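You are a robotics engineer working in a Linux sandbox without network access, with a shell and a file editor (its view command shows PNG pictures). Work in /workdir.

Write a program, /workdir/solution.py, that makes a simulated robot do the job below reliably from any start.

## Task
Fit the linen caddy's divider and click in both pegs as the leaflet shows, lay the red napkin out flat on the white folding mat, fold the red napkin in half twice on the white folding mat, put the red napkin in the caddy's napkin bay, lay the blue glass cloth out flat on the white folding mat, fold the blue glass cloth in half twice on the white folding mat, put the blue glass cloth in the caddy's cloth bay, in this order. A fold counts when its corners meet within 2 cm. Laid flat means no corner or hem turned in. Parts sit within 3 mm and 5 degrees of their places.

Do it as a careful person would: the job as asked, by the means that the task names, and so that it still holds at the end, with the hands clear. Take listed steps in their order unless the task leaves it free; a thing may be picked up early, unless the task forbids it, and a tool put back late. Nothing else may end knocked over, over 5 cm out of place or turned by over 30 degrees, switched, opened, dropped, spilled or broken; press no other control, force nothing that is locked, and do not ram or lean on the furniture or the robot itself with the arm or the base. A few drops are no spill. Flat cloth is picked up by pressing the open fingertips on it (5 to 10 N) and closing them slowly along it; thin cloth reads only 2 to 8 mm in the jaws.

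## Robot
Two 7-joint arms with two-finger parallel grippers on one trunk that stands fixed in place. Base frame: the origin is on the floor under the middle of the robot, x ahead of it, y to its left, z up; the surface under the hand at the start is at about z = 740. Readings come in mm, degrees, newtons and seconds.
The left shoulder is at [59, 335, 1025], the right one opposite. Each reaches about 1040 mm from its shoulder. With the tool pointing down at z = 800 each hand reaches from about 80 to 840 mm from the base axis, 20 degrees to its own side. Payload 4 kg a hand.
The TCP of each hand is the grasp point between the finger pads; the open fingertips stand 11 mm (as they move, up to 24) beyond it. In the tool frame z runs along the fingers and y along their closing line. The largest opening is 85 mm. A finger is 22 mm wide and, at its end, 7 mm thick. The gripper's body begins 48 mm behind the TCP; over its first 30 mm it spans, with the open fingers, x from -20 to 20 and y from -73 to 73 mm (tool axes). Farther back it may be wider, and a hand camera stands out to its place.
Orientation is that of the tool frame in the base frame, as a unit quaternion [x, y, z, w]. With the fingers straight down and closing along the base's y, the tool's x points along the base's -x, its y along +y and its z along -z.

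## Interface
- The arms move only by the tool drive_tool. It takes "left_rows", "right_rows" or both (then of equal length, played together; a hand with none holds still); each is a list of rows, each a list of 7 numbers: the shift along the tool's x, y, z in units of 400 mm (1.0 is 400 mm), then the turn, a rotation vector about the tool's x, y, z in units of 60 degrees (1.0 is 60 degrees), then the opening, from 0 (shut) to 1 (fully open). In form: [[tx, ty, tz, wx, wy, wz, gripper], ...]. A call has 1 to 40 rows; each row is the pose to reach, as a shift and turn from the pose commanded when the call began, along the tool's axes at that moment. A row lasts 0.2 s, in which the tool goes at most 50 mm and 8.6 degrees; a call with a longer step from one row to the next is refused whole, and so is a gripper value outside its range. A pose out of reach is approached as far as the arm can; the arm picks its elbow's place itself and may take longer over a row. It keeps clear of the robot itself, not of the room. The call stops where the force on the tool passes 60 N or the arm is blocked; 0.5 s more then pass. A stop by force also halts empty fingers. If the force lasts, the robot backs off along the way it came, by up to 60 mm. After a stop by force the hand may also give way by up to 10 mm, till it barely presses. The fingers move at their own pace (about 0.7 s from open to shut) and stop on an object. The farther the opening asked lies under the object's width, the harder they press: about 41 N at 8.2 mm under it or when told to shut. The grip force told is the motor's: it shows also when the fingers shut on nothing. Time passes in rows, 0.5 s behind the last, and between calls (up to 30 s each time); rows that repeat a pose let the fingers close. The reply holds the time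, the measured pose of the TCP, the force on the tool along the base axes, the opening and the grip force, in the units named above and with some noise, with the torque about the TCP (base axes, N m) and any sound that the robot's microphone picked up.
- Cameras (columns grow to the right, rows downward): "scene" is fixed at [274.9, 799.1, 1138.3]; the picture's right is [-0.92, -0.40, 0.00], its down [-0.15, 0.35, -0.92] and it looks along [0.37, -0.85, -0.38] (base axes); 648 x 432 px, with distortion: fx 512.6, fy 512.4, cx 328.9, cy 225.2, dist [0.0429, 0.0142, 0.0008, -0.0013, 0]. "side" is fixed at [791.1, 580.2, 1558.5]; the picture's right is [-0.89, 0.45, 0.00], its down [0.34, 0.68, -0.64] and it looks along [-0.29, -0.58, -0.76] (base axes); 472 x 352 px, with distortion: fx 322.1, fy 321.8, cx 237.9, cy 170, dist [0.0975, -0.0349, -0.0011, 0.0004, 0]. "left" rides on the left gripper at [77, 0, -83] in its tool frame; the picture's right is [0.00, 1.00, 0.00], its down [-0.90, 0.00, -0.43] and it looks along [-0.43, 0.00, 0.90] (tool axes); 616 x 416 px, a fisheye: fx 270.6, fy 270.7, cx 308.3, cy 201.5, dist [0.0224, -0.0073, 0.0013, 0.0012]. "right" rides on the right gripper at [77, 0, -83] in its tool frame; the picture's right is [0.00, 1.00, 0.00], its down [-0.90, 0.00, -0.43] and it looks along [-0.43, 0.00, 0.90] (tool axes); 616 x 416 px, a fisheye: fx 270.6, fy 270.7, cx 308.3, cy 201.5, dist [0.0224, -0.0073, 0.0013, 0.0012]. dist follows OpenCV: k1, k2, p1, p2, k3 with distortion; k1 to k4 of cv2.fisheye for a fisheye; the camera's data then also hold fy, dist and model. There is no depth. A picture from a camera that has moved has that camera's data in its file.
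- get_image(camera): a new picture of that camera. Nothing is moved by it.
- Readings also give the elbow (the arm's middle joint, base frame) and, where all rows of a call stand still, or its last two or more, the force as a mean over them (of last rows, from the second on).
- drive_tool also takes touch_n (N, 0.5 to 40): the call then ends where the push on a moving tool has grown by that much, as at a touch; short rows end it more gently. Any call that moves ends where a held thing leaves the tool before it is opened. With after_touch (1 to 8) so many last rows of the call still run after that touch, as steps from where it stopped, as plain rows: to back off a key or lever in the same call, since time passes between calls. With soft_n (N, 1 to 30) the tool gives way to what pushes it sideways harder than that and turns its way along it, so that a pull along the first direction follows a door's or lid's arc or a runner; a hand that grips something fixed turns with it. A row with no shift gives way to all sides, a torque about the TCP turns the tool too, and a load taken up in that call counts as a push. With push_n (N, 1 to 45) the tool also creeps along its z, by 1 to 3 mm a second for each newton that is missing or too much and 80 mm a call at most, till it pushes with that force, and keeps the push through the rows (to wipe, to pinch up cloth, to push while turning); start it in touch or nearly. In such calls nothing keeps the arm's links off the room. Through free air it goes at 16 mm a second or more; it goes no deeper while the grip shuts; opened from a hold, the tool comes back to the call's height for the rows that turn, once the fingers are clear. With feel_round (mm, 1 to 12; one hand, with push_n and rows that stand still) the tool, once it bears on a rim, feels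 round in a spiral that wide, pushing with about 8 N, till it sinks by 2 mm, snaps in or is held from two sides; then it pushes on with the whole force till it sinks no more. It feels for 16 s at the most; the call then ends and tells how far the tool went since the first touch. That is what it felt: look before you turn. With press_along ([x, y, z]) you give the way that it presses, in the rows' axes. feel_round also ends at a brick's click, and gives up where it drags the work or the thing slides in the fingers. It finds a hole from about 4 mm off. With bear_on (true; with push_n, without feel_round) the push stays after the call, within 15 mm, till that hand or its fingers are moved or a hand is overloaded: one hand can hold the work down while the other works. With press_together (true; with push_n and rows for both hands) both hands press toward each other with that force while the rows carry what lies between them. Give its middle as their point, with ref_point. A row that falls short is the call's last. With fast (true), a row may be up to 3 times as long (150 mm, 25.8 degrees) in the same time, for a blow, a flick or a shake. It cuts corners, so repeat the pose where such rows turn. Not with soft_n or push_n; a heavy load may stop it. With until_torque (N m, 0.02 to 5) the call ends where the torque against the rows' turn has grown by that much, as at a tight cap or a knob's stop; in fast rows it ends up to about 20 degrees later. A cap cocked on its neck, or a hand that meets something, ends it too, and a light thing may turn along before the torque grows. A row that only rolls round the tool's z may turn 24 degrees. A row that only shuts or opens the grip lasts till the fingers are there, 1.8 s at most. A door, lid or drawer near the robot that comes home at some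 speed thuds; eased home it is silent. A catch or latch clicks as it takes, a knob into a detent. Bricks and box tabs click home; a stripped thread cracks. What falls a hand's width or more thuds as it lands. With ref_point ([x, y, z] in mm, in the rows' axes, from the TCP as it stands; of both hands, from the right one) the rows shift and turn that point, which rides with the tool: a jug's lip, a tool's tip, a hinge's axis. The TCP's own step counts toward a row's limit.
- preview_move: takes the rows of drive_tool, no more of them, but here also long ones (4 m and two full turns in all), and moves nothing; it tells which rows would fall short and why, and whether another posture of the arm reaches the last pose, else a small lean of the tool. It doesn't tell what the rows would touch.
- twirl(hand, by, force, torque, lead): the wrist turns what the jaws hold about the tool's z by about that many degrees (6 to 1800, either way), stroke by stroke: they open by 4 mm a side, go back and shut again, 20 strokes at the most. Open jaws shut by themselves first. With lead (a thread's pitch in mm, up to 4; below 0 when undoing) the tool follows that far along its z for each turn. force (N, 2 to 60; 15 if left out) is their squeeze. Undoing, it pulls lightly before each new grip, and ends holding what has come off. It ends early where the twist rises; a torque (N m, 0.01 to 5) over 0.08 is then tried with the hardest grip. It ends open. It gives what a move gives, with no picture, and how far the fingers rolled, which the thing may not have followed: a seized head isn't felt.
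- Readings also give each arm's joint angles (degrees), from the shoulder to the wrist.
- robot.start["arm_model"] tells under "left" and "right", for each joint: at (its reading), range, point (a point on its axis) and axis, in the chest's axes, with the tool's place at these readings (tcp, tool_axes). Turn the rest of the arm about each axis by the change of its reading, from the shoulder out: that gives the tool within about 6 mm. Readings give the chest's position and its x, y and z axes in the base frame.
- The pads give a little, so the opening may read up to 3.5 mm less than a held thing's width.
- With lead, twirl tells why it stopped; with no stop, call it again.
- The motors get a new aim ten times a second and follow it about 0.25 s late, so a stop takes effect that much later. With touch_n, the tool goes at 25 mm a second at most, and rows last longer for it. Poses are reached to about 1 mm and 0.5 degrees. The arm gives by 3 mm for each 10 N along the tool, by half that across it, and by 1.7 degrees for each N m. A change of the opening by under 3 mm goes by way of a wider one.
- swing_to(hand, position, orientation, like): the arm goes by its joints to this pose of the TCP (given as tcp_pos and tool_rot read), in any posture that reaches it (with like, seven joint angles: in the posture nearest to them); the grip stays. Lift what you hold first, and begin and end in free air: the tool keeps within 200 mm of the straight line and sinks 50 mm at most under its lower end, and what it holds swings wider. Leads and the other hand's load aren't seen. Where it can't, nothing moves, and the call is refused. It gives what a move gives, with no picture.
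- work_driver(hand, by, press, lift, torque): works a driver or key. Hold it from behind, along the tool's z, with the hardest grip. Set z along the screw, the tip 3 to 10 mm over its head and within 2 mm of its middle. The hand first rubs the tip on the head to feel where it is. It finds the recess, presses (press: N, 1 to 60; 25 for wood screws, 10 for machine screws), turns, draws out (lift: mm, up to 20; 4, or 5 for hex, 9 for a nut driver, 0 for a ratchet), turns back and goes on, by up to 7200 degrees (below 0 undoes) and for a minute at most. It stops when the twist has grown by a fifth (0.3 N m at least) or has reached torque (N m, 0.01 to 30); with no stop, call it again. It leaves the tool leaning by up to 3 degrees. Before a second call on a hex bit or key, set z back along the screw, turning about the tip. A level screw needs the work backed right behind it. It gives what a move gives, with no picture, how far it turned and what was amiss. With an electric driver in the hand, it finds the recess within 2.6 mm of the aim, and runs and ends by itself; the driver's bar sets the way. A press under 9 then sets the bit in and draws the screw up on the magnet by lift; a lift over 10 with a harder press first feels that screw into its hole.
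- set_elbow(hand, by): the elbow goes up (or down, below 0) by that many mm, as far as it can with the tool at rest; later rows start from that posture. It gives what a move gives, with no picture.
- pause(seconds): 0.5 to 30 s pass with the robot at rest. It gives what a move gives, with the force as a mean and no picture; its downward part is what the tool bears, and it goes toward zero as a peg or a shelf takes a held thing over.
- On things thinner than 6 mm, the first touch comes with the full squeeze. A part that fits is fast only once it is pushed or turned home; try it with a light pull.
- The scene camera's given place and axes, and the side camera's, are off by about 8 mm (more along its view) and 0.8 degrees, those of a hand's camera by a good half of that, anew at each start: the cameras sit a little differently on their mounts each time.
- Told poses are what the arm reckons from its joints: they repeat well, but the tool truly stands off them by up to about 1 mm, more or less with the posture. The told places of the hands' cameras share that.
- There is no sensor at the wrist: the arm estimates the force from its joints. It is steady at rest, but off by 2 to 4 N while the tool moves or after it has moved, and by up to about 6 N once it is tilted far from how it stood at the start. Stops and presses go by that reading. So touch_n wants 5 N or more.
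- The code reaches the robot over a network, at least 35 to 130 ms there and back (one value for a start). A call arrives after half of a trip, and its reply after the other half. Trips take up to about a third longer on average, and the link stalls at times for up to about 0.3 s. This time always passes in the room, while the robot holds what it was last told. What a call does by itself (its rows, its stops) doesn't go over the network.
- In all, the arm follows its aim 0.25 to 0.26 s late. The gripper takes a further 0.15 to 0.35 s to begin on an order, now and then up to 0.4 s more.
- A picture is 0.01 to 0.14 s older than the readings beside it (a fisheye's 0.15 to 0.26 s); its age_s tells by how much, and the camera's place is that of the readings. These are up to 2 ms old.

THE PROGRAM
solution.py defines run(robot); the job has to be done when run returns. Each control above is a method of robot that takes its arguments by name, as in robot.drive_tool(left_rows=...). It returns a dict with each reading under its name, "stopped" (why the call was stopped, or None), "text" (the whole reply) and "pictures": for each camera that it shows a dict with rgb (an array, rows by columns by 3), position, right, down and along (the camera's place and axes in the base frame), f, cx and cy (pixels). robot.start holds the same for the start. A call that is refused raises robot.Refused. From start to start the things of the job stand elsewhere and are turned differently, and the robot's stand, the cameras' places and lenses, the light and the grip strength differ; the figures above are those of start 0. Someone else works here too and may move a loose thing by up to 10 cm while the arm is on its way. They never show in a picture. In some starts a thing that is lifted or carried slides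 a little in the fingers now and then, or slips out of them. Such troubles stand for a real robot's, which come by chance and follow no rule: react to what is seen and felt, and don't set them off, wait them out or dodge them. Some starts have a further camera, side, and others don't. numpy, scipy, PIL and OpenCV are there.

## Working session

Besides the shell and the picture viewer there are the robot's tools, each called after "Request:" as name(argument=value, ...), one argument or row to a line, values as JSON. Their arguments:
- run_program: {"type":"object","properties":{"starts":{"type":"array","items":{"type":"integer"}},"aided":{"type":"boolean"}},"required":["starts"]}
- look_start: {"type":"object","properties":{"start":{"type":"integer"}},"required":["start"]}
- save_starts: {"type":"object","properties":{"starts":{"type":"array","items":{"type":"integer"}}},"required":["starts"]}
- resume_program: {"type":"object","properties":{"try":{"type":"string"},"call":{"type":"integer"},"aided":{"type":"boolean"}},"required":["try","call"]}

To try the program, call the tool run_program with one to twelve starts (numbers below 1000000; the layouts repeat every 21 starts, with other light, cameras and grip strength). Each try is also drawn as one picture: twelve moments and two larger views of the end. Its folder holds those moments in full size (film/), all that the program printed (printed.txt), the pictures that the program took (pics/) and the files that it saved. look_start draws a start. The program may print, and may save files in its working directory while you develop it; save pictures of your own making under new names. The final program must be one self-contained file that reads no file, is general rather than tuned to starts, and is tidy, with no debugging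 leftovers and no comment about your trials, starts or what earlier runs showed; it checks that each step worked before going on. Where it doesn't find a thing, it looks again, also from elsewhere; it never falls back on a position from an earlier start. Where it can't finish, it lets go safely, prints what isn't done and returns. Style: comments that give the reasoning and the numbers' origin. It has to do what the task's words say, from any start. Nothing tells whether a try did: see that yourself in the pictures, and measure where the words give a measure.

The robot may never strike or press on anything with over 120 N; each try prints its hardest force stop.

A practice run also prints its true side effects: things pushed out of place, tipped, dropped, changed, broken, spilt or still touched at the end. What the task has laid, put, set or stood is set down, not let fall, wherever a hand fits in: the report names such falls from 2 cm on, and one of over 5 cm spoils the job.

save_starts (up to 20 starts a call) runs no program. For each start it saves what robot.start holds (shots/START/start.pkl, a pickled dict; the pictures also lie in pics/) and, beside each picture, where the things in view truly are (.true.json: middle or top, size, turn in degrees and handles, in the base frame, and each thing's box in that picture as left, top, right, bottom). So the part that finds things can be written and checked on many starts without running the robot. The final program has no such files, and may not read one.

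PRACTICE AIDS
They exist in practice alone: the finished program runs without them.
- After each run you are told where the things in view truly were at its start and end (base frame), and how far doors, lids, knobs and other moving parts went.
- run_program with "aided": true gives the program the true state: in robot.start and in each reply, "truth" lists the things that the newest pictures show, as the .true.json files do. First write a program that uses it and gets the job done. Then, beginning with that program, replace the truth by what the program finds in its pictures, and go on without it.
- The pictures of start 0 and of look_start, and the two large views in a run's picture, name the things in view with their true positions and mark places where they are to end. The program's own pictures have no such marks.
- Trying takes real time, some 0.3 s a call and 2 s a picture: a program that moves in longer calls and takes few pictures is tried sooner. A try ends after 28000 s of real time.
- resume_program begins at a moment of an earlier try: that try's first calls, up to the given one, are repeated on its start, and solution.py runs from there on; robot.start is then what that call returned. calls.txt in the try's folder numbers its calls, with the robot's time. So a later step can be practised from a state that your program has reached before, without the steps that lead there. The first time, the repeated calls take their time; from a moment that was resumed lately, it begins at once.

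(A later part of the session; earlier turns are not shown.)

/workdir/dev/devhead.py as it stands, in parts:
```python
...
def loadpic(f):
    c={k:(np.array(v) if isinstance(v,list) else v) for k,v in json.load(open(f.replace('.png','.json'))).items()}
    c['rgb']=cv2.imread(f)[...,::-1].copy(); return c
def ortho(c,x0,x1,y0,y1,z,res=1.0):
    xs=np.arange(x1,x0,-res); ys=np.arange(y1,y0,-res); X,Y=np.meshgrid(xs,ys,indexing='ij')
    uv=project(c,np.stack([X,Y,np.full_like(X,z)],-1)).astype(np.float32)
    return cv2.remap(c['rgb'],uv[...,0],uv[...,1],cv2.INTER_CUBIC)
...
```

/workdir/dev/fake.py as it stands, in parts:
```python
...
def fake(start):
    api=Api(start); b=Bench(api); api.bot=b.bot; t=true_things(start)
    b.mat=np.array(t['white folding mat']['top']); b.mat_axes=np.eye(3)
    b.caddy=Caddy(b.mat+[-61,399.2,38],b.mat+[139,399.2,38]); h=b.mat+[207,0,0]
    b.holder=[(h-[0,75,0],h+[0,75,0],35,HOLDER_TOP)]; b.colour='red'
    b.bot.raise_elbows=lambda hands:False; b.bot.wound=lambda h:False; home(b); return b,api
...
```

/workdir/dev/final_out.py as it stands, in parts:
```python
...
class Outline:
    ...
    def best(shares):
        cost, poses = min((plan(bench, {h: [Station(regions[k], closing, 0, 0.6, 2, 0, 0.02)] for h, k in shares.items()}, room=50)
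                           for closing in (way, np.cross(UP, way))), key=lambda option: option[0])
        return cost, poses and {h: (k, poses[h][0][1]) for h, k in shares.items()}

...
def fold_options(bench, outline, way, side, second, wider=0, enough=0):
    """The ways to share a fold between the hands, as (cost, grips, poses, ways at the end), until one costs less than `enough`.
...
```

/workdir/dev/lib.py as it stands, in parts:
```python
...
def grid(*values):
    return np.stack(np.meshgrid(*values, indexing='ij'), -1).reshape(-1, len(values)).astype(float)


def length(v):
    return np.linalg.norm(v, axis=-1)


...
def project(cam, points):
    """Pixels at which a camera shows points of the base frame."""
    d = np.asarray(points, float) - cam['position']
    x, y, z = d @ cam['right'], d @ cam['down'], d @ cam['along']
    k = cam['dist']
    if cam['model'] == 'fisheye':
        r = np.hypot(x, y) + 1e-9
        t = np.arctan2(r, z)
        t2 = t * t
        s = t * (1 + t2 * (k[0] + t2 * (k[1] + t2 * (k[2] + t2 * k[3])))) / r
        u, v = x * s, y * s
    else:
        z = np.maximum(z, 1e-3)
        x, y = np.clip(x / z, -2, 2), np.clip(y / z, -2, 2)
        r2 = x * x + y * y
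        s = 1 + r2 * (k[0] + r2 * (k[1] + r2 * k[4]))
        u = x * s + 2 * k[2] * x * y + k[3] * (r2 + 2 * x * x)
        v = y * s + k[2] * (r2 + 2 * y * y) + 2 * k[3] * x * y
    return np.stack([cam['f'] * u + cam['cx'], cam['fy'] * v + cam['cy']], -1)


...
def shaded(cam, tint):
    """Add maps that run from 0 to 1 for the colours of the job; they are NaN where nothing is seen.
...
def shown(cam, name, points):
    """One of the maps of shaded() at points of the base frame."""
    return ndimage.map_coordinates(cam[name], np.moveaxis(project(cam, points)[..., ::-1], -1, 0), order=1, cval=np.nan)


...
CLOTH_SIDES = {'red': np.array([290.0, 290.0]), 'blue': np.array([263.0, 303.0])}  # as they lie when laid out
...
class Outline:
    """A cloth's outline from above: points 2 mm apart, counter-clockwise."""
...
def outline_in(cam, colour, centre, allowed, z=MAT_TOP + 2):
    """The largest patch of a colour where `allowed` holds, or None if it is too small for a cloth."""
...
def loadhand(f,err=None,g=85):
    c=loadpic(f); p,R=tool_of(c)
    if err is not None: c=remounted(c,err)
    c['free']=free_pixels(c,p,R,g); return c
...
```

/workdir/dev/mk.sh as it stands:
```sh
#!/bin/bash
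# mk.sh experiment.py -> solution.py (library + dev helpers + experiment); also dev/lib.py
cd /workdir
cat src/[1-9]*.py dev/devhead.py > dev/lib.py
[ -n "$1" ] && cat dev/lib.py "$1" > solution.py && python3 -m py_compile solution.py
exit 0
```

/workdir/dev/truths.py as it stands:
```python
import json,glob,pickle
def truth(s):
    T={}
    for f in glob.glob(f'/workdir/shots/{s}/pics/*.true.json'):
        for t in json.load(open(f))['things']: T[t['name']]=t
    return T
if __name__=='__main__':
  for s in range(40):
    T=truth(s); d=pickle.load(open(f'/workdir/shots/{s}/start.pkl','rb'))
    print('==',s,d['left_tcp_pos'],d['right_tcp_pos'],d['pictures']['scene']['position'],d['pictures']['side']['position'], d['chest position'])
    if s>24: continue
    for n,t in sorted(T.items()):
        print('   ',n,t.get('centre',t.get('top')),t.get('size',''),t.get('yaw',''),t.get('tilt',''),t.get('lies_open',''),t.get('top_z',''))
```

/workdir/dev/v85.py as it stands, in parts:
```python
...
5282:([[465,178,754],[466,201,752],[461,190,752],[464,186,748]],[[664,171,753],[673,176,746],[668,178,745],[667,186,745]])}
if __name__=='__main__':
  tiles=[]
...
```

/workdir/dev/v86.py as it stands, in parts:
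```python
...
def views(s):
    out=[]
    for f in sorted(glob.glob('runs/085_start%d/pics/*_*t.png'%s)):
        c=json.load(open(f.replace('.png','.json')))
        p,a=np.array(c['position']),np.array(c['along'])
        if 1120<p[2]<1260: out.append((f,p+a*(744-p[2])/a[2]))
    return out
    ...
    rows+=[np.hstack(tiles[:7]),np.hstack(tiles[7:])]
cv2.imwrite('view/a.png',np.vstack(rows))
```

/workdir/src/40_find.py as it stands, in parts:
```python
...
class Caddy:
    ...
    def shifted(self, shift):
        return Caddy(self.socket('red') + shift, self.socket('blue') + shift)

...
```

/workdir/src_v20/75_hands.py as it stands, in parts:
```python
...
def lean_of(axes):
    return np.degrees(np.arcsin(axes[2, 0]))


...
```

```bash
cd /workdir; cat dev/fake.py | head -50; cat > dev/v87.py <<'EOF'
import sys,glob,json,re,pickle; sys.path.insert(0,'dev')
import lib; from lib import *
from multiprocessing import Pool
print=lib._print
MAT={5040:(498,-35),5062:(398,-135),5084:(498,-35),5106:(448,-35),5128:(498,-135),5150:(547,-185),5172:(498,-35),5216:(498,-85),5238:(448,-35),5260:(598,-85),5282:(598,-35)}
def one(s):
    res=[]; mat=np.array([*MAT[s],742.])
    for f in sorted(glob.glob('runs/085_start%d/pics/*_*t.png'%s)):
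        c=json.load(open(f.replace('.png','.json')))
        p,a=np.array(c['position']),np.array(c['along'])
        if not 1120<p[2]<1290: continue
        t=p+a*(744-p[2])/a[2]
        cam=loadhand(f,g=25); cam['free']=np.ones_like(cam['free'])
        pts=mat+grid(np.arange(-160,161,12),np.arange(-160,161,12),0); c0=shaded(cam,np.ones(3,np.float32))
        cols,rows=project(cam,pts[shown(c0,'white',pts)>0.3]).astype(int).T; cl=cam['rgb'][rows,cols].astype(float)
        tint=np.median(cl/cl.mean(1,keepdims=True),0).astype(np.float32) if len(cl)>50 else np.ones(3,np.float32)
        cam=shaded(cam,tint)
        for col in ('red','blue'):
            o=outline_in(cam,col,t,lambda q:(q[...,0]>mat[0]-194)&(q[...,0]<mat[0]+330)&(q[...,1]<mat[1]+385)&(q[...,1]>mat[1]-260))
            if o is not None and length((o.middle-t)[:2])<130: res.append((int(f.split('/')[-1][:3]),col,o.rim))
    return res
if __name__=='__main__':
    R=dict(zip(MAT,Pool(2).map(one,list(MAT)))); pickle.dump(R,open('dev/o85.pkl','wb'))
    for s,res in R.items():
        for col in ('red','blue'):
            out=''
            for n,c,rim in res:
                if c!=col: continue
                o=Outline(rim,True); a=o.area/CLOTH_SIDES[col].prod(); bs=np.sort(length(o.box-np.roll(o.box,1,0))[:2]); fill=o.area/bs.prod()
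                if a<0.65 and fill>0.72 and (bs[1]>250 or bs[1]<215): out+=' %d%s:%.3f %dx%d f%.2f'%(n,'B' if o.middle[1]>MAT[s][1]+200 else '',a,*bs,fill)
            print(s,col,out)
EOF
time python3 dev/v87.py
```

```text
"""A kinematic stand-in for the robot: checks that the planning code runs, and the poses' slack."""
import sys,pickle; sys.path.insert(0,'/workdir/dev')
import numpy as np, lib
from lib import *
from truths import truth as true_things
print=lib.print=lib._print
VERB=[True]
class Api:
    Refused=KeyError
    def __init__(s,start):
        s.start=pickle.load(open('/workdir/shots/%d/start.pkl'%start,'rb')); s.st=dict(s.start); s.worst=(1e9,1e9); s.bot=None
    def drive_tool(s,left_rows=None,right_rows=None,**k):
        P={}
        for h,rows in (('left',left_rows),('right',right_rows)):
            p,R=np.array(s.st[h+'_tcp_pos']),Rotation.from_quat(s.st[h+'_tool_rot']).as_matrix()
            if rows is None: P[h]=[(p,R)]*40; continue
            P[h]=[(p+R@np.array(r[:3])*400,R@Rotation.from_rotvec(np.radians(np.array(r[3:6])*60)).as_matrix()) for r in rows]
            s.st[h+'_tcp_pos']=P[h][-1][0].tolist(); s.st[h+'_tool_rot']=Rotation.from_matrix(P[h][-1][1]).as_quat().tolist(); s.st[h+'_opening']=max(rows[-1][6]*85,2)
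        sl=min(s.bot.arm[h].slack(*q) for h in P for q in P[h]); g=min(s.bot.gap(a,b) for a,b in zip(P['left'],P['right']))
        if sl<-10 and VERB[0]:
            import traceback
            h,k=min(((h,k) for h in P for k in range(len(P[h]))),key=lambda a:s.bot.arm[a[0]].slack(*P[a[0]][a[1]]))
            y,l=yaw_and_lean(P[h][k][1]); print('   slack',round(sl),h,k,len(P[h]),P[h][k][0].round(),round(y),l[:2].round(),[f.name+':%d'%f.lineno for f in traceback.extract_stack()[-5:-2]],s.bot.arm[h].posture(*P[h][k]).round())
        s.worst=(min(s.worst[0],sl),min(s.worst[1],g)); s.st['time_s']+=0.5+0.2*len(left_rows or right_rows)
        return dict(s.st,stopped=None)
    def preview_move(s,**k): return dict(text='every row is in reach')
    def pause(s,seconds): return dict(s.st,stopped=None)
def fake(start):
    api=Api(start); b=Bench(api); api.bot=b.bot; t=true_things(start)
    b.mat=np.array(t['white folding mat']['top']); b.mat_axes=np.eye(3)
    b.caddy=Caddy(b.mat+[-61,399.2,38],b.mat+[139,399.2,38]); h=b.mat+[207,0,0]
    b.holder=[(h-[0,75,0],h+[0,75,0],35,HOLDER_TOP)]; b.colour='red'
    b.bot.raise_elbows=lambda hands:False; b.bot.wound=lambda h:False; home(b); return b,api
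def home(b):
    api=b.bot.api
    for h,pose in (('left',b.bot.parked('left')),('right',b.bot.viewing('right',b.mat,330))):
        api.st[h+'_tcp_pos']=pose[0].tolist(); api.st[h+'_tool_rot']=Rotation.from_matrix(pose[1]).as_quat().tolist()
    b.bot.state.update(api.st); api.worst=(1e9,1e9)
def rect(b,x0,x1,y0,y1):
    c=[b.on_mat(*p,744) for p in ((x0,y0),(x1,y0),(x1,y1),(x0,y1))]
    return Outline(np.concatenate([np.linspace(c[k-1],c[k],100,endpoint=False) for k in range(4)]),True)

lib.mark=lambda *a:print('MOVE',a[1])
lib.stretch=lambda b,l:length(b.bot.tips('left')-b.bot.tips('right'))
5040 red  111:0.340 140x280 f0.72 241:0.535 158x309 f0.92 246:0.538 160x303 f0.93 282:0.516 153x302 f0.94 307:0.265 152x158 f0.93 326:0.257 154x154 f0.90 346B:0.272 158x162 f0.89 351B:0.260 155x156 f0.90
5040 blue  436:0.545 144x327 f0.92 467:0.541 142x327 f0.92 486:0.535 143x324 f0.92 491:0.534 142x323 f0.92 516:0.535 143x324 f0.92 541:0.276 146x163 f0.92 554:0.273 145x162 f0.92 572B:0.285 151x162 f0.92 578B:0.279 152x161 f0.90
5062 red  289:0.514 153x306 f0.92 321:0.516 154x306 f0.92 348:0.263 154x154 f0.93 369:0.258 149x156 f0.92 387B:0.196 142x147 f0.79 392B:0.200 144x148 f0.78
5062 blue  489:0.546 146x326 f0.91 523:0.537 141x326 f0.92 549:0.279 146x166 f0.91 565:0.278 148x161 f0.92 583B:0.288 159x165 f0.87 588B:0.277 158x159 f0.87
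5084 red  306:0.491 150x295 f0.93 335:0.492 150x294 f0.93 372:0.253 149x153 f0.92 393:0.252 151x153 f0.91 411B:0.268 155x157 f0.92 416B:0.260 152x156 f0.92
5084 blue  437:0.492 169x316 f0.73 514:0.528 141x320 f0.92 548:0.523 141x320 f0.92 573:0.271 147x161 f0.90 592:0.267 143x160 f0.92 610B:0.273 144x161 f0.93 615B:0.269 147x157 f0.92
5106 red  151:0.495 195x292 f0.73 261:0.516 150x313 f0.92 286:0.520 152x310 f0.92 312:0.259 152x153 f0.94 325:0.262 151x153 f0.95 343B:0.282 161x173 f0.85 348B:0.274 154x173 f0.86
5106 blue  369:0.342 116x315 f0.74 630:0.518 155x288 f0.92 656:0.520 155x288 f0.92 684:0.301 158x180 f0.84 689:0.282 152x168 f0.88 694:0.268 149x159 f0.90 712B:0.267 149x159 f0.89 717B:0.267 153x161 f0.86
5128 red  218:0.499 154x296 f0.92 224:0.503 156x299 f0.90 264:0.485 146x299 f0.93 290:0.252 149x155 f0.91 307:0.259 153x154 f0.92 328B:0.271 154x161 f0.91 333B:0.270 155x157 f0.93
5128 blue  351:0.489 183x292 f0.73 371:0.620 186x304 f0.87 423:0.511 138x319 f0.92 447:0.510 139x318 f0.91 472:0.264 142x161 f0.92 489:0.266 147x157 f0.92 507B:0.301 165x168 f0.86 512B:0.295 164x168 f0.85
5150 red  270:0.544 161x310 f0.91 304:0.535 156x310 f0.93 329:0.282 154x170 f0.90 347:0.275 154x166 f0.89 364B:0.294 159x168 f0.92 370B:0.282 153x170 f0.90
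5150 blue  483:0.543 161x296 f0.90 508:0.546 159x296 f0.92 534:0.266 143x162 f0.91 548:0.272 148x162 f0.90 569B:0.222 133x146 f0.91 574B:0.226 142x143 f0.89
5172 red  119:0.511 192x297 f0.75 122:0.502 190x292 f0.76 253:0.536 159x312 f0.90 258:0.535 159x311 f0.90 292:0.536 155x312 f0.93 318:0.266 156x157 f0.91 340:0.269 154x157 f0.93 359B:0.269 156x157 f0.91 364B:0.258 150x159 f0.91
5172 blue  383:0.404 124x311 f0.83 385:0.394 124x307 f0.82 413:0.418 133x327 f0.76 416:0.413 134x324 f0.75 502:0.559 149x331 f0.90 530:0.554 145x333 f0.91 555:0.273 146x167 f0.89 572:0.287 153x163 f0.92 591B:0.255 147x170 f0.81 596B:0.258 145x170 f0.83
5216 red  266:0.520 151x310 f0.93 272:0.519 151x311 f0.93 303:0.529 153x313 f0.92 309:0.520 151x312 f0.92 335:0.266 154x155 f0.93 358:0.263 152x156 f0.93 376B:0.180 109x150 f0.91 383B:0.180 110x151 f0.91 515:0.533 158x309 f0.91 543:0.520 154x307 f0.92 568:0.266 150x162 f0.91 587:0.279 157x162 f0.92 603B:0.281 154x164 f0.93 609B:0.277 156x163 f0.92
5216 blue  628:0.380 127x308 f0.77 743:0.572 154x323 f0.91 779:0.546 149x321 f0.90 808:0.278 152x163 f0.89 826:0.273 146x164 f0.91 844B:0.265 143x169 f0.87 849B:0.266 143x167 f0.88
5238 red  253:0.519 156x307 f0.91 285:0.509 150x313 f0.91 307:0.529 156x313 f0.91 314:0.526 156x313 f0.90 316:0.530 156x313 f0.91 338:0.559 179x323 f0.81 402:0.472 153x302 f0.86 407:0.487 146x303 f0.92 422:0.488 147x303 f0.92 447:0.254 152x158 f0.88 452:0.252 152x157 f0.88 457:0.257 152x160 f0.88 477B:0.263 160x177 f0.78 482B:0.263 162x172 f0.79
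5238 blue  502:0.378 124x306 f0.79 664:0.555 166x285 f0.93 696:0.540 161x285 f0.93 721:0.257 140x161 f0.90 733:0.253 142x157 f0.90 751B:0.274 159x168 f0.81 756B:0.273 150x168 f0.86
5260 red  251:0.508 155x308 f0.89 290:0.496 149x310 f0.90 315:0.257 150x151 f0.95 332:0.252 150x150 f0.94 349B:0.298 162x176 f0.87 354B:0.286 154x174 f0.89
5260 blue  372:0.380 121x309 f0.81 374:0.378 121x306 f0.81 494:0.457 136x318 f0.84 520:0.457 136x318 f0.84 546:0.227 128x158 f0.89 567:0.222 126x156 f0.90 585B:0.259 143x169 f0.85 590B:0.255 143x161 f0.88
5282 red  360:0.537 162x304 f0.91 366:0.544 161x307 f0.92 401:0.529 157x309 f0.91 434:0.263 153x161 f0.89 447:0.257 156x156 f0.88 464B:0.267 155x162 f0.88 469B:0.262 156x159 f0.88
5282 blue  487:0.520 166x309 f0.80 489:0.513 164x309 f0.80 587:0.542 145x323 f0.92 624:0.529 141x324 f0.92 650:0.274 145x161 f0.93 668:0.269 150x160 f0.89 686B:0.275 147x162 f0.92 691B:0.268 144x162 f0.91
/workdir/dev/v87.py:16: RuntimeWarning: invalid value encountered in divide
  tint=np.median(cl/cl.mean(1,keepdims=True),0).astype(np.float32) if len(cl)>50 else np.ones(3,np.float32)

real	0m49.393s
user	1m16.165s
sys	0m17.154s
```

```bash
cd /workdir; dev/mk.sh; cat > dev/f21.py <<'EOF'
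from fake import *
R=pickle.load(open('/workdir/dev/o85.pkl','rb')); lib.print=lambda *a,**k:None
x,y=np.eye(3)[:2]
for s,col,flat,n in ((5062,'red',0,321),(5062,'blue',0,523),(5150,'blue',465,508),(5150,'red',0,304),(5172,'blue',0,530),(5238,'red',0,422),(5260,'blue',0,520),(5260,'red',0,290),(5040,'blue',0,516),(5040,'red',0,282)):
    b,api=fake(s%21); b.caddy=b.caddy.shifted(np.array([0,6.,0]))
    o=Outline([r for k,c,r in R[s] if k==n and c==col][0],True); first=x*np.sign((o.middle-b.mat)[0])
    print(s,col,'first',first[0],'y range',(o.rim-b.mat)[:,1].min().round(),(o.rim-b.mat)[:,1].max().round(),'x',(o.rim-b.mat)[:,0].min().round(),(o.rim-b.mat)[:,0].max().round())
    for w in (-y,y):
        op=fold_options(b,o,w,first,True,enough=60); best=min(op,key=lambda o:o[0])
        print('   ',w[1],round(best[0]) if best[0]<1e5 else 'inf',[(h[0],round(g.width),round(g.sweep),[round(lean_of(p[1])) for p in best[2][h]][::3]) for h,g in best[1].items()] if best[2] else '')
EOF
cd dev; time python3 f21.py; cd ..; sed -n '1,/^def plan/p' src/75_hands.py | grep -v "#DEV"; grep -n "^MAT_HALF" src/*
```

```text
5062 red first -1.0 y range -152.0 153.0 x -144.0 11.0
    -1.0 88 [('r', 50, 50, [0, -18, -10, -11]), ('l', 40, 40, [0, -22, -22, -19])]
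    1.0 47 [('l', 50, 50, [0, -22, -18, -11]), ('r', 40, 40, [-4, -26, -26, -14])]
5062 blue first -1.0 y range -157.0 170.0 x -130.0 12.0
    -1.0 203 [('r', 50, 50, [-4, -21, -20, -16]), ('l', 40, 40, [-28, -37, -37, -46])]
    1.0 61 [('l', 50, 50, [0, -20, -24, -12]), ('r', 40, 40, [0, -32, -32, -15])]
5150 blue first 1.0 y range -162.0 137.0 x -11.0 150.0
    -1.0 42 [('r', 50, 50, [0, 0, 0, 0]), ('l', 40, 40, [-20, -56, -56, -35])]
    1.0 118 [('r', 50, 50, [0, -13, -13, -12]), ('l', 40, 40, [-32, -60, -64, -44])]
5150 red first -1.0 y range -162.0 147.0 x -149.0 9.0
    -1.0 39 [('l', 50, 50, [0, -44, -44, -26]), ('r', 40, 40, [-8, 4, 4, -8])]
    1.0 82 [('l', 50, 50, [-8, -28, -20, -15]), ('r', 40, 40, [0, -12, -12, 0])]
5172 blue first -1.0 y range -173.0 161.0 x -147.0 -2.0
    -1.0 77 [('l', 50, 50, [4, -28, -28, -13]), ('r', 40, 40, [-20, -20, -20, -19])]
    1.0 40 [('l', 50, 50, [0, -22, -22, -18]), ('r', 40, 40, [0, -22, -22, -10])]
5238 red first -1.0 y range -158.0 149.0 x -153.0 -4.0
    -1.0 76 [('r', 50, 50, [0, -20, -28, -24]), ('l', 40, 40, [0, -32, -32, -15])]
    1.0 43 [('l', 50, 50, [0, -22, -22, -19]), ('r', 40, 40, [0, -22, -22, -10])]
5260 blue first -1.0 y range -171.0 154.0 x -139.0 9.0
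    -1.0 inf 
    1.0 158 [('l', 50, 50, [-4, -36, -36, -22]), ('r', 40, 40, [4, -24, -24, -12])]
5260 red first -1.0 y range -157.0 152.0 x -139.0 11.0
    -1.0 49 [('l', 50, 50, [-4, -40, -40, -21]), ('r', 40, 40, [-13, -16, -16, -15])]
    1.0 146 [('l', 50, 50, [0, -36, -36, -21]), ('r', 40, 40, [0, 0, 0, 0])]
5040 blue first -1.0 y range -176.0 149.0 x -140.0 4.0
    -1.0 54 [('l', 50, 50, [4, -28, -28, -15]), ('r', 40, 40, [0, -32, -28, -15])]
    1.0 62 [('l', 50, 50, [-4, -26, -26, -18]), ('r', 40, 40, [-4, -26, -26, -14])]
5040 red first -1.0 y range -161.0 140.0 x -148.0 8.0
    -1.0 45 [('l', 50, 50, [4, -18, -18, -10]), ('r', 40, 40, [0, -22, -22, -10])]
    1.0 48 [('l', 50, 50, [-4, -24, -16, -19]), ('r', 40, 40, [0, -12, -12, 0])]


# ---------------------------------------------------------------- handling cloth

# A point of a hand's course. `tips` are places for the fingertips' lowest point, all with the same
# tool axes. The fingers close along `way`. `pitch` puts the wrist ahead along the way and `roll` to
# the left of it; each degree that reach takes from the pitch costs `firm`.
Station = collections.namedtuple('Station', 'tips way pitch firm opening roll care', defaults=(0, 0, 0))
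# A pinch: the outer finger lands `outside` an edge and the inner one `width` mm farther `inward`.
# Of that width the outer finger covers `sweep`. It is lower by `drop`, which lets it scrape the mat.
# A leaning fingertip scrapes with one corner only, so each square degree of lean costs `care`.
Grip = collections.namedtuple('Grip', 'edge inward width outside sweep drop care')

LAYER = 1.2  # the thickness of cloth under a fingertip
WIPE = 38.0
LEANS = np.arange(-44, 45, 4.0)


def edge_grip(bench, edge, inward, width, outside=6, drop=2.2):
    """A pinch on the cloth's edge. The wider it is, the better it holds and the more it kinks the cloth.

    The inner finger holds the cloth still and the outer one sweeps, but only as far as the mat's
    edge if it lands beside the mat: it would catch on that step."""
    steps = np.arange(0, width + 1, 2.0)
    ends = edge + (steps[:, None, None] - outside) * inward + np.outer(np.arange(-11, 12, 2), np.cross(UP, inward))
    inside = (MAT_HALF - np.abs((ends - bench.mat) @ bench.mat_axes)[..., :2]).min(2).max(1)
    catches = inside[0] < 2 and inside.max() > -2
    return Grip(edge, inward, width, outside, steps[np.argmax(inside > -4)] if catches else width, drop,
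                np.interp(width, (44, 52), (0.15, 0.03)))


def anchor(grip):
    """Where the fingers meet."""
    return grip.edge + (grip.sweep - grip.outside) * grip.inward


def pinch_station(bench, grip):
    outer, inner = (grip.edge + (along - grip.outside) * grip.inward for along in (0, grip.width))
    drop = grip.drop + bench.floor(inner) - bench.floor(outer)
    return Station([at((outer + inner) / 2, bench.floor(outer))], grip.inward, -np.degrees(drop / grip.width), 4, grip.width, 0, grip.care)


def release_station(tips, way, pitch=15, wipe=WIPE):
    """Pinched cloth stands upright in the jaws; pitched ahead, it falls forward when they open."""
    return Station([tips, tips + wipe * way], way, pitch, 0.6, 16)


def hand_options(bench, hand, course, facing, liked):
    """For each lean about the closing line that the hand may grip with: its cost and the poses along a course.

    `liked` is the lean of a grip that is already made."""
    arm, every = bench.bot.arm[hand], np.arange(len(LEANS))
    gripping = LEANS if liked is None else np.full(len(LEANS), liked)
    total, chosen, wound = (0.4 * np.abs(gripping) + course[0].care * gripping ** 2) * (liked is None), [], None
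    for tips, way, pitch, firm, opening, roll, _ in course:
        # Only in free air may the hand roll otherwise than wished.
        changes, rolls = grid(np.arange(-60, 61, 5) if firm < 1 else [0],
                              roll + np.arange(-45, 46, 15) if firm < 0.3 else [roll]).T
        axes = turn(np.cross(UP, way), pitch + changes) @ tool(bearing(way) + 90 * facing, LEANS[:, None] - facing * rolls)
        offsets = -TIP * axes[..., 2] + (np.abs(axes[..., 2, :2]) @ [11, opening / 2 + 4])[..., None] * UP
        cost = firm * np.abs(changes) + 0.12 * np.abs(rolls - roll)
        for point in tips:
            cost = cost + np.interp(arm.slack(point + offsets, axes), (-300, 6, 60), (900, 1, 0))
            obstacles = bench.obstacles_near(point) if point[2] < CADDY_FLOOR + 70 else []
            if obstacles:
                cost = cost + np.interp(clearance(point + offsets, axes, opening, obstacles), (-40, 3, 8), (1500, 40, 0))
        # A change of lean twists the cloth in the jaws, and the last joint can't pass from one of its ends to the other.
        twist = np.abs(LEANS - gripping[:, None])[..., None]
        cost = cost + (1e3 * twist if firm >= 1 else firm * (0.2 * twist + 0.012 * twist ** 2))
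        last_joint = arm.wrist(tips[0] + offsets, axes)[3]
        cost = cost + np.interp(np.abs(last_joint), (110, 135, 160), (0, 2, 15))
        if wound is not None:
            cost = cost + np.maximum(np.abs(last_joint - wound[:, None, None]) - 100, 0)
        if not chosen and liked is not None:
            cost = cost + 1e3 * (every[:, None] != every)[..., None]
        best = np.unravel_index(cost.reshape(len(LEANS), -1).argmin(1), last_joint.shape)
        total, wound = total + cost[(every, *best)], last_joint[best]
        chosen.append([(tips[0] + offset, rot, None) for offset, rot in zip(offsets[best], axes[best])])
    return list(zip(total, zip(*chosen)))


def plan(bench, courses, facings=None, leans=None, room=28):
src/40_find.py:7:MAT_HALF = np.array([172.0, 175.0])
real	0m59.473s
user	0m52.930s
sys	0m5.751s
```

```bash
cd /workdir; cat > dev/v88.py <<'EOF'
import sys,glob,json,re; sys.path.insert(0,'dev')
import lib; from lib import *
print=lib._print
fs=sorted(glob.glob('runs/085_start5194/pics/*_*t.png')); print([f.split('/')[-1][:5] for f in fs]); tiles=[]
for f in [fs[k] for k in (14,17,19,20,23,26,27,28,32,33,37,38,42,43,45)][:15]:
    cam=loadpic(f); im=ortho(cam,340,680,50,390,744,1)[...,::-1].copy(); cv2.putText(im,f.split('/')[-1][:5],(5,20),0,0.6,(255,0,255),2); tiles.append(im)
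cv2.imwrite('view/a.png',np.vstack([np.hstack(tiles[k:k+5]) for k in (0,5,10)]))
EOF
python3 dev/v88.py; sed -n '/^class Caddy/,/^def spots/p' src/40_find.py | grep -v "#DEV" | head -60; grep -n "DIVIDER_SHAPE" -B6 -A6 src/40_find.py | head -50; sed -n '/^def clearance/,/^$/p' src/*.py; grep -n "def dev_drop" -A14 dev/devhead.py; cat dev/setup_part.py
```

```text
['000_l', '000_r', '008_l', '009_r', '012_l', '013_r', '015_l', '016_r', '020_l', '024_r', '027_r', '032_r', '045_l', '049_r', '052_r', '054_r', '057_r', '059_r', '064_r', '076_l', '078_l', '081_l', '083_l', '100_l', '103_l', '105_l', '107_l', '110_l', '118_l', '121_l', '123_l', '125_l', '128_l', '136_l', '138_l', '140_l', '143_l', '145_l', '153_l', '155_l', '157_l', '160_l', '162_l', '170_l']
class Caddy:
    """The caddy's frame, from its red and blue socket. x runs from red to blue, y toward the sockets."""

    def __init__(self, red, blue):
        self.x = unit(at(blue - red, 0))
        self.y = np.cross(UP, self.x)
        self.middle = at((red + blue) / 2 - SOCKET_ASIDE * self.y, CADDY_FLOOR)

    def socket(self, colour):
        return at(self.middle + SOCKET_ASIDE * self.y + self.x * SOCKET_ALONG * (1 if colour == 'blue' else -1), CADDY_RIM)

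    def bay(self, colour):
        """Napkins go beside the red socket and cloths beside the blue one, as the floor's lettering says."""
        return self.middle + self.x * BAY_ALONG * (1 if colour == 'blue' else -1)

    def local(self, points):
        return (np.asarray(points) - self.middle) @ np.array([self.x, self.y, UP]).T

    def shifted(self, shift):
        return Caddy(self.socket('red') + shift, self.socket('blue') + shift)

    def obstacles(self):
        corners = [self.middle + 194.5 * a * self.x + 97.5 * b * self.y for a, b in ((-1, -1), (1, -1), (1, 1), (-1, 1))]
        return [(corners[k - 1], corners[k], 2, CADDY_RIM) for k in range(4)] + [
            (self.middle - 94 * self.y, self.middle + 94 * self.y, 3, CADDY_FLOOR + 50)] + [
            (self.socket(colour), self.socket(colour), 15, CADDY_RIM + 20) for colour in ('red', 'blue')]


def find_caddy(pictures, centre, half, pegged=()):
    """The best red and blue pair at the sockets' spacing. Open sockets show a hole, pegged ones a cap."""
    pairs = []
    for cam in pictures:
        # A cap and the collar under it show as one patch, whose middle lies at the rim's height.
        found = [spots(cam, colour, centre, half, CADDY_RIM, *((12, False) if colour in pegged else (4.5, True)))
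                 for colour in ('red', 'blue')]
        for (one, red), (other, blue) in itertools.product(*found):
            miss = abs(np.linalg.norm((blue - red)[:2]) - 2 * SOCKET_ALONG)
            # A letter scores up to 0.35 as a cap, and a check of the glass cloth 0.65, so the nearer pair is favoured.
            if miss < (14 if pegged else 6) and (len(pegged) < 2 or min(one, other) > 0.45):
                pairs.append((min(one, other) - miss / 50 - bool(pegged) * length(((red + blue) / 2 - centre)[:2]) / 600, red, blue))
    if not pairs:
        return None
    _, red, blue = max(pairs, key=lambda pair: pair[0])
    caddy = Caddy(red, blue)
    # A hole shows its place better than a cap on its collar does.
    return caddy.shifted(red - caddy.socket('red')) if list(pegged) == ['blue'] else caddy


def find_divider(pictures, centre, half, lies):
    """The divider around a point, in one of several lies (height of its middle, pitch, roll)."""
    steps, seeds, yaws = np.arange(-half, half + 1, 7), [], np.arange(0, 360, 8)
    ring = np.array([0 * UP] + [80 * heading(a) for a in range(0, 360, 20)])
    for z, pitch, roll in lies:
        places = grid(centre[0] + steps, centre[1] + steps, z)
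        grey = np.array([shown(cam, 'grey', places[:, None] + ring) for cam in pictures]) > 0.5
        # A steel table top has the same colour, but all around as well.
        places = places[grey[..., 0].any(0) & (grey[..., 1:].mean(2).max(0) < 0.3)]
        turns = grid(yaws[:23] if roll == 0 else yaws, pitch, roll)
        seeds += [np.r_[place, angles] for place in places for angles in turns]
    if not seeds:
45-    level = outward * [1, 1, 0]
46-    circle = PEG_CIRCLES[(np.stack([outward[..., 2], np.linalg.norm(level, axis=2)], -1) @ PEG_CIRCLES.T).argmax(2)]
47-    return circle[..., :1] * UP + circle[..., 1:] * unit(level), outward
48-
49-
50-MAT_SHAPE = slab(MAT_HALF * [(-1, -1), (1, -1), (1, 1), (-1, 1)], 0, 30)
51:DIVIDER_SHAPE = slab(DIVIDER_OUTLINE, 4, 12)
52-
53-
54-def contrast(shape, pictures, colour, poses, gap):
55-    """For each pose, how much more of a colour lies `gap` mm inside the silhouette than outside it."""
56-    poses = np.atleast_2d(poses)
57-    axes, steps = pose_axes(poses), []
--
169-        turns = grid(yaws[:23] if roll == 0 else yaws, pitch, roll)
170-        seeds += [np.r_[place, angles] for place in places for angles in turns]
171-    if not seeds:
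172-        return None
173-    # One picture can't tell a tilt from a shift.
174-    spread = (5, 5, 0, 4, 0, 0) if len(pictures) == 1 or len(lies) == 1 else (5, 5, 5, 4, 4, 12)
175:    pose, score = fitted(DIVIDER_SHAPE, pictures, 'grey', seeds, spread, keep=5)
176-    print('divider', pose.round(1), round(score, 2), len(seeds))  #DEV
177-    return pose if score > (0.3 if len(lies) == 1 else 0.5) else None
178-
179-
180-def fit_peg(pictures, colour, point, floor):
181-    """A peg near a point: on its stem, on its cap or on its side. Standing wins a near tie."""
def clearance(place, axes, opening, obstacles):
    """The least distance from the hand to obstacles, given as (one end, other end, radius, top)."""
    gap = opening / 2
    sections = [(11, gap, TIP), (11, gap + 7, TIP), (11, gap + 8, 10), (12, gap + 9, 2), (12, gap + 10, -5), (16, gap + 18, -12),
                (18, gap + 22, -20), (19, gap + 27, -33), (20, gap + 32, -48), (20, 0, -48), (38, 45, -78), (38, 0, -78)]
    points = np.array([(a * x, b * y, z) for x, y, z in sections for a in (-1, 1) for b in (-1, 1)]
                      + [CAMERA + (x, y, z) for x in (-14, 14) for y in (-20, 20) for z in (-14, 14)])
    points = points @ np.swapaxes(axes, -1, -2) + place[..., None, :]
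    least = np.full(place.shape[:-1], np.inf)
    for one, other, radius, top in obstacles:
        least = np.minimum(least, np.maximum(beside(points, one, other, radius), points[..., 2] - top).min(-1))
    return least

193:def dev_drop(bench,hand,what):
194-    for d in DROPS:
195-        if d[0]==what:
196-            DROPS.remove(d); b=bench.bot; print('DEV DROP',d)
197-            b.move(hand,b.place(hand)+np.array(d[1],float), turn(UP,d[2])@b.axes(hand)); b.drive({hand:[(b.place(hand)+[k*8,0,k*3],b.axes(hand),40) for k in range(5)]}); b.pause(1)
198-            raise Setback('it slid from the fingers')
199-def own_or_none(bench): return own(bench) if getattr(bench,'colour',None) and cloth_truth(bench) else None
200-
201:def dev_drop(bench,hand,what):
202-    for d in DROPS:
203-        if d[0]==what:
204-            DROPS.remove(d); b=bench.bot; print('DEV DROP',d)
205-            p=b.place(hand)+np.array(d[1],float); R=b.arm[hand].eased([p],turn([0,1,0],d[3] if len(d)>3 else 0)@turn(UP,d[2])@b.axes(hand))
206-            b.move(hand,p,R); b.drive({hand:[(b.place(hand)+[-k*8,0,k*3],b.axes(hand),40) for k in range(5)]}); b.pause(1)
207-            raise Setback('it slid from the fingers')
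208-def stack(bench, tag):
209-    t=cloth_truth(bench)
210-    if not t or 'pairs' not in _L: return
211-    T=np.array(t['own_corners']); Z=(T[:,2]-742).astype(int); out='   %s t%.0f'%(tag,bench.bot.state['time_s'])
212-    if 'stack' not in _L:
213-        for h,(a,b,side) in sorted(_L['pairs'].items()): d=T[a]-T[b]; out+=' %s(ahead %.0f in %.0f z %d/%d)'%(h[0],d@_L['first'],-d@side,Z[a],Z[b])
214-    else:
215-        S=_L['stack']; ax=np.array([_L['second'],_L['first']])
import traceback
def setup(robot):
    bench=Bench(robot); bench.survey(); bot=bench.bot
    allt={x['name']:x for x in list(robot.start['truth'])+list(bench.bot.state['truth'])}
    t=allt.get('parts holder') or allt['caddy divider']; c=np.array(t['centre']); a=heading(t['yaw'])
    if t['name']!='parts holder': c=c-[17,0,0]
    bench.holder=[(c-75*a,c+75*a,35,HOLDER_TOP),(c+[17,0,0]-94*a,c+[17,0,0]+94*a,12,804)]
    for n,x in allt.items():
        if 'peg' in n:
            p=np.array(x['centre'])
            if np.all(np.abs(p-bench.mat)[:2]<205):
                h='left' if p[1]>bench.mat[1] else 'right'; bench.alone(h)
                place,axes=bot.arm[h].easy(at(p,748),0,TIP)
                bot.travel({h:(place+45*UP,axes,60)}); bot.go({h:[(place,axes,60),(place,axes,0)]},rest=3)
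                try: bot.travel({h:(*bot.arm[h].easy(np.array([bench.mat[0]-80,bench.mat[1]+480 if h=='left' else -720,790]),0,TIP),None)})
                except Setback: pass
                bot.go({h:[(None,None,60)]},rest=1); bot.move(h,bot.place(h)+80*UP)
            else: MASKS.append(p)
    return bench
Traceback (most recent call last):
  File "/workdir/dev/v88.py", line 5, in <module>
    for f in [fs[k] for k in (14,17,19,20,23,26,27,28,32,33,37,38,42,43,45)][:15]:
              ~~^^^
IndexError: list index out of range
```

View /workdir/view/a.png

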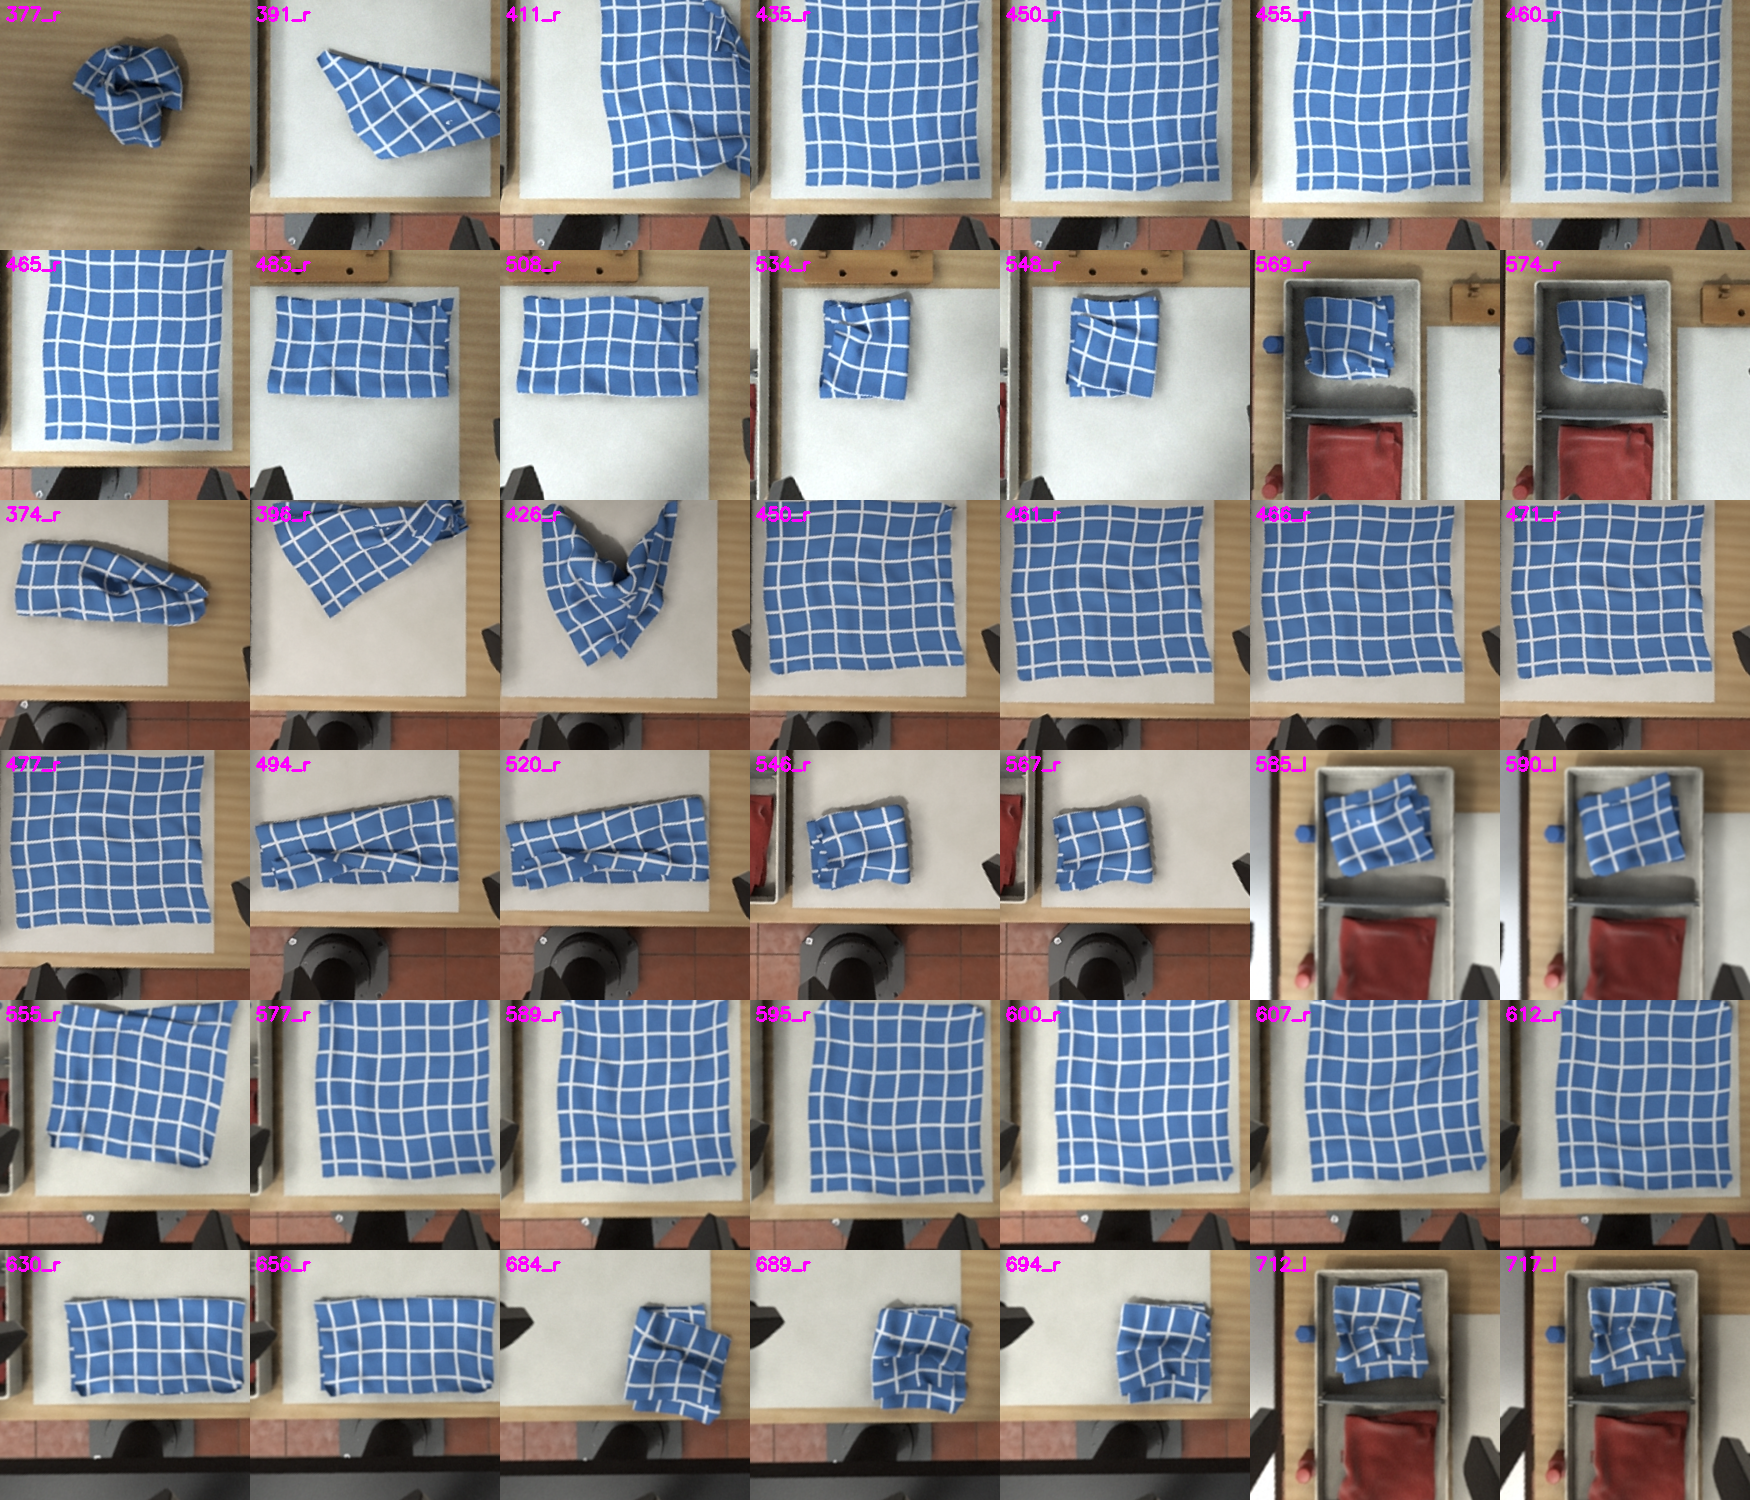

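```bash
cd /workdir; sed -i 's/(14,17,19,20,23,26,27,28,32,33,37,38,42,43,45)/(11,13,14,15,16,17,21,22,26,27,31,32,36,37,42)/; s/ortho(cam,340,680,50,390,744,1)/ortho(cam,340,680,50,390,744,1.25)/' dev/v88.py; python3 dev/v88.py >/dev/null; grep -n "^DIVIDER_OUTLINE" -A3 src/40_find.py; grep -n "^ANY_LIE\|^ON_HOLDER" -A1 src/*
```

```text
12:DIVIDER_OUTLINE = [(-94, -25), (94, -25), (94, 11), (30, 25), (-30, 25), (-94, 11)]
13-PEG_CIRCLES = np.array([(14, 11), (9, 11), (-6, 9), (-14, 4)], float)  # height and radius: cap, body, stem
14-ON_HOLDER = [(HOLDER_TOP + 25, 0, 0)]
15-# Dropped, the divider lies flat or stands, either of them with an end on a wall, or it leans on a wall with its side.
src/40_find.py:14:ON_HOLDER = [(HOLDER_TOP + 25, 0, 0)]
src/40_find.py-15-# Dropped, the divider lies flat or stands, either of them with an end on a wall, or it leans on a wall with its side.
src/40_find.py:16:ANY_LIE = [(MAT_TOP + 2, 0, 90), (CADDY_RIM + 2, 0, 90), (TABLE + 25, (-13, 13), 90), (TABLE + 22, 0, (45, 135)),
src/40_find.py-17-           (MAT_TOP + 25, 0, 0), (CADDY_RIM + 25, 0, 0), (CADDY_RIM + 11, (-15, 15), 0)]
```

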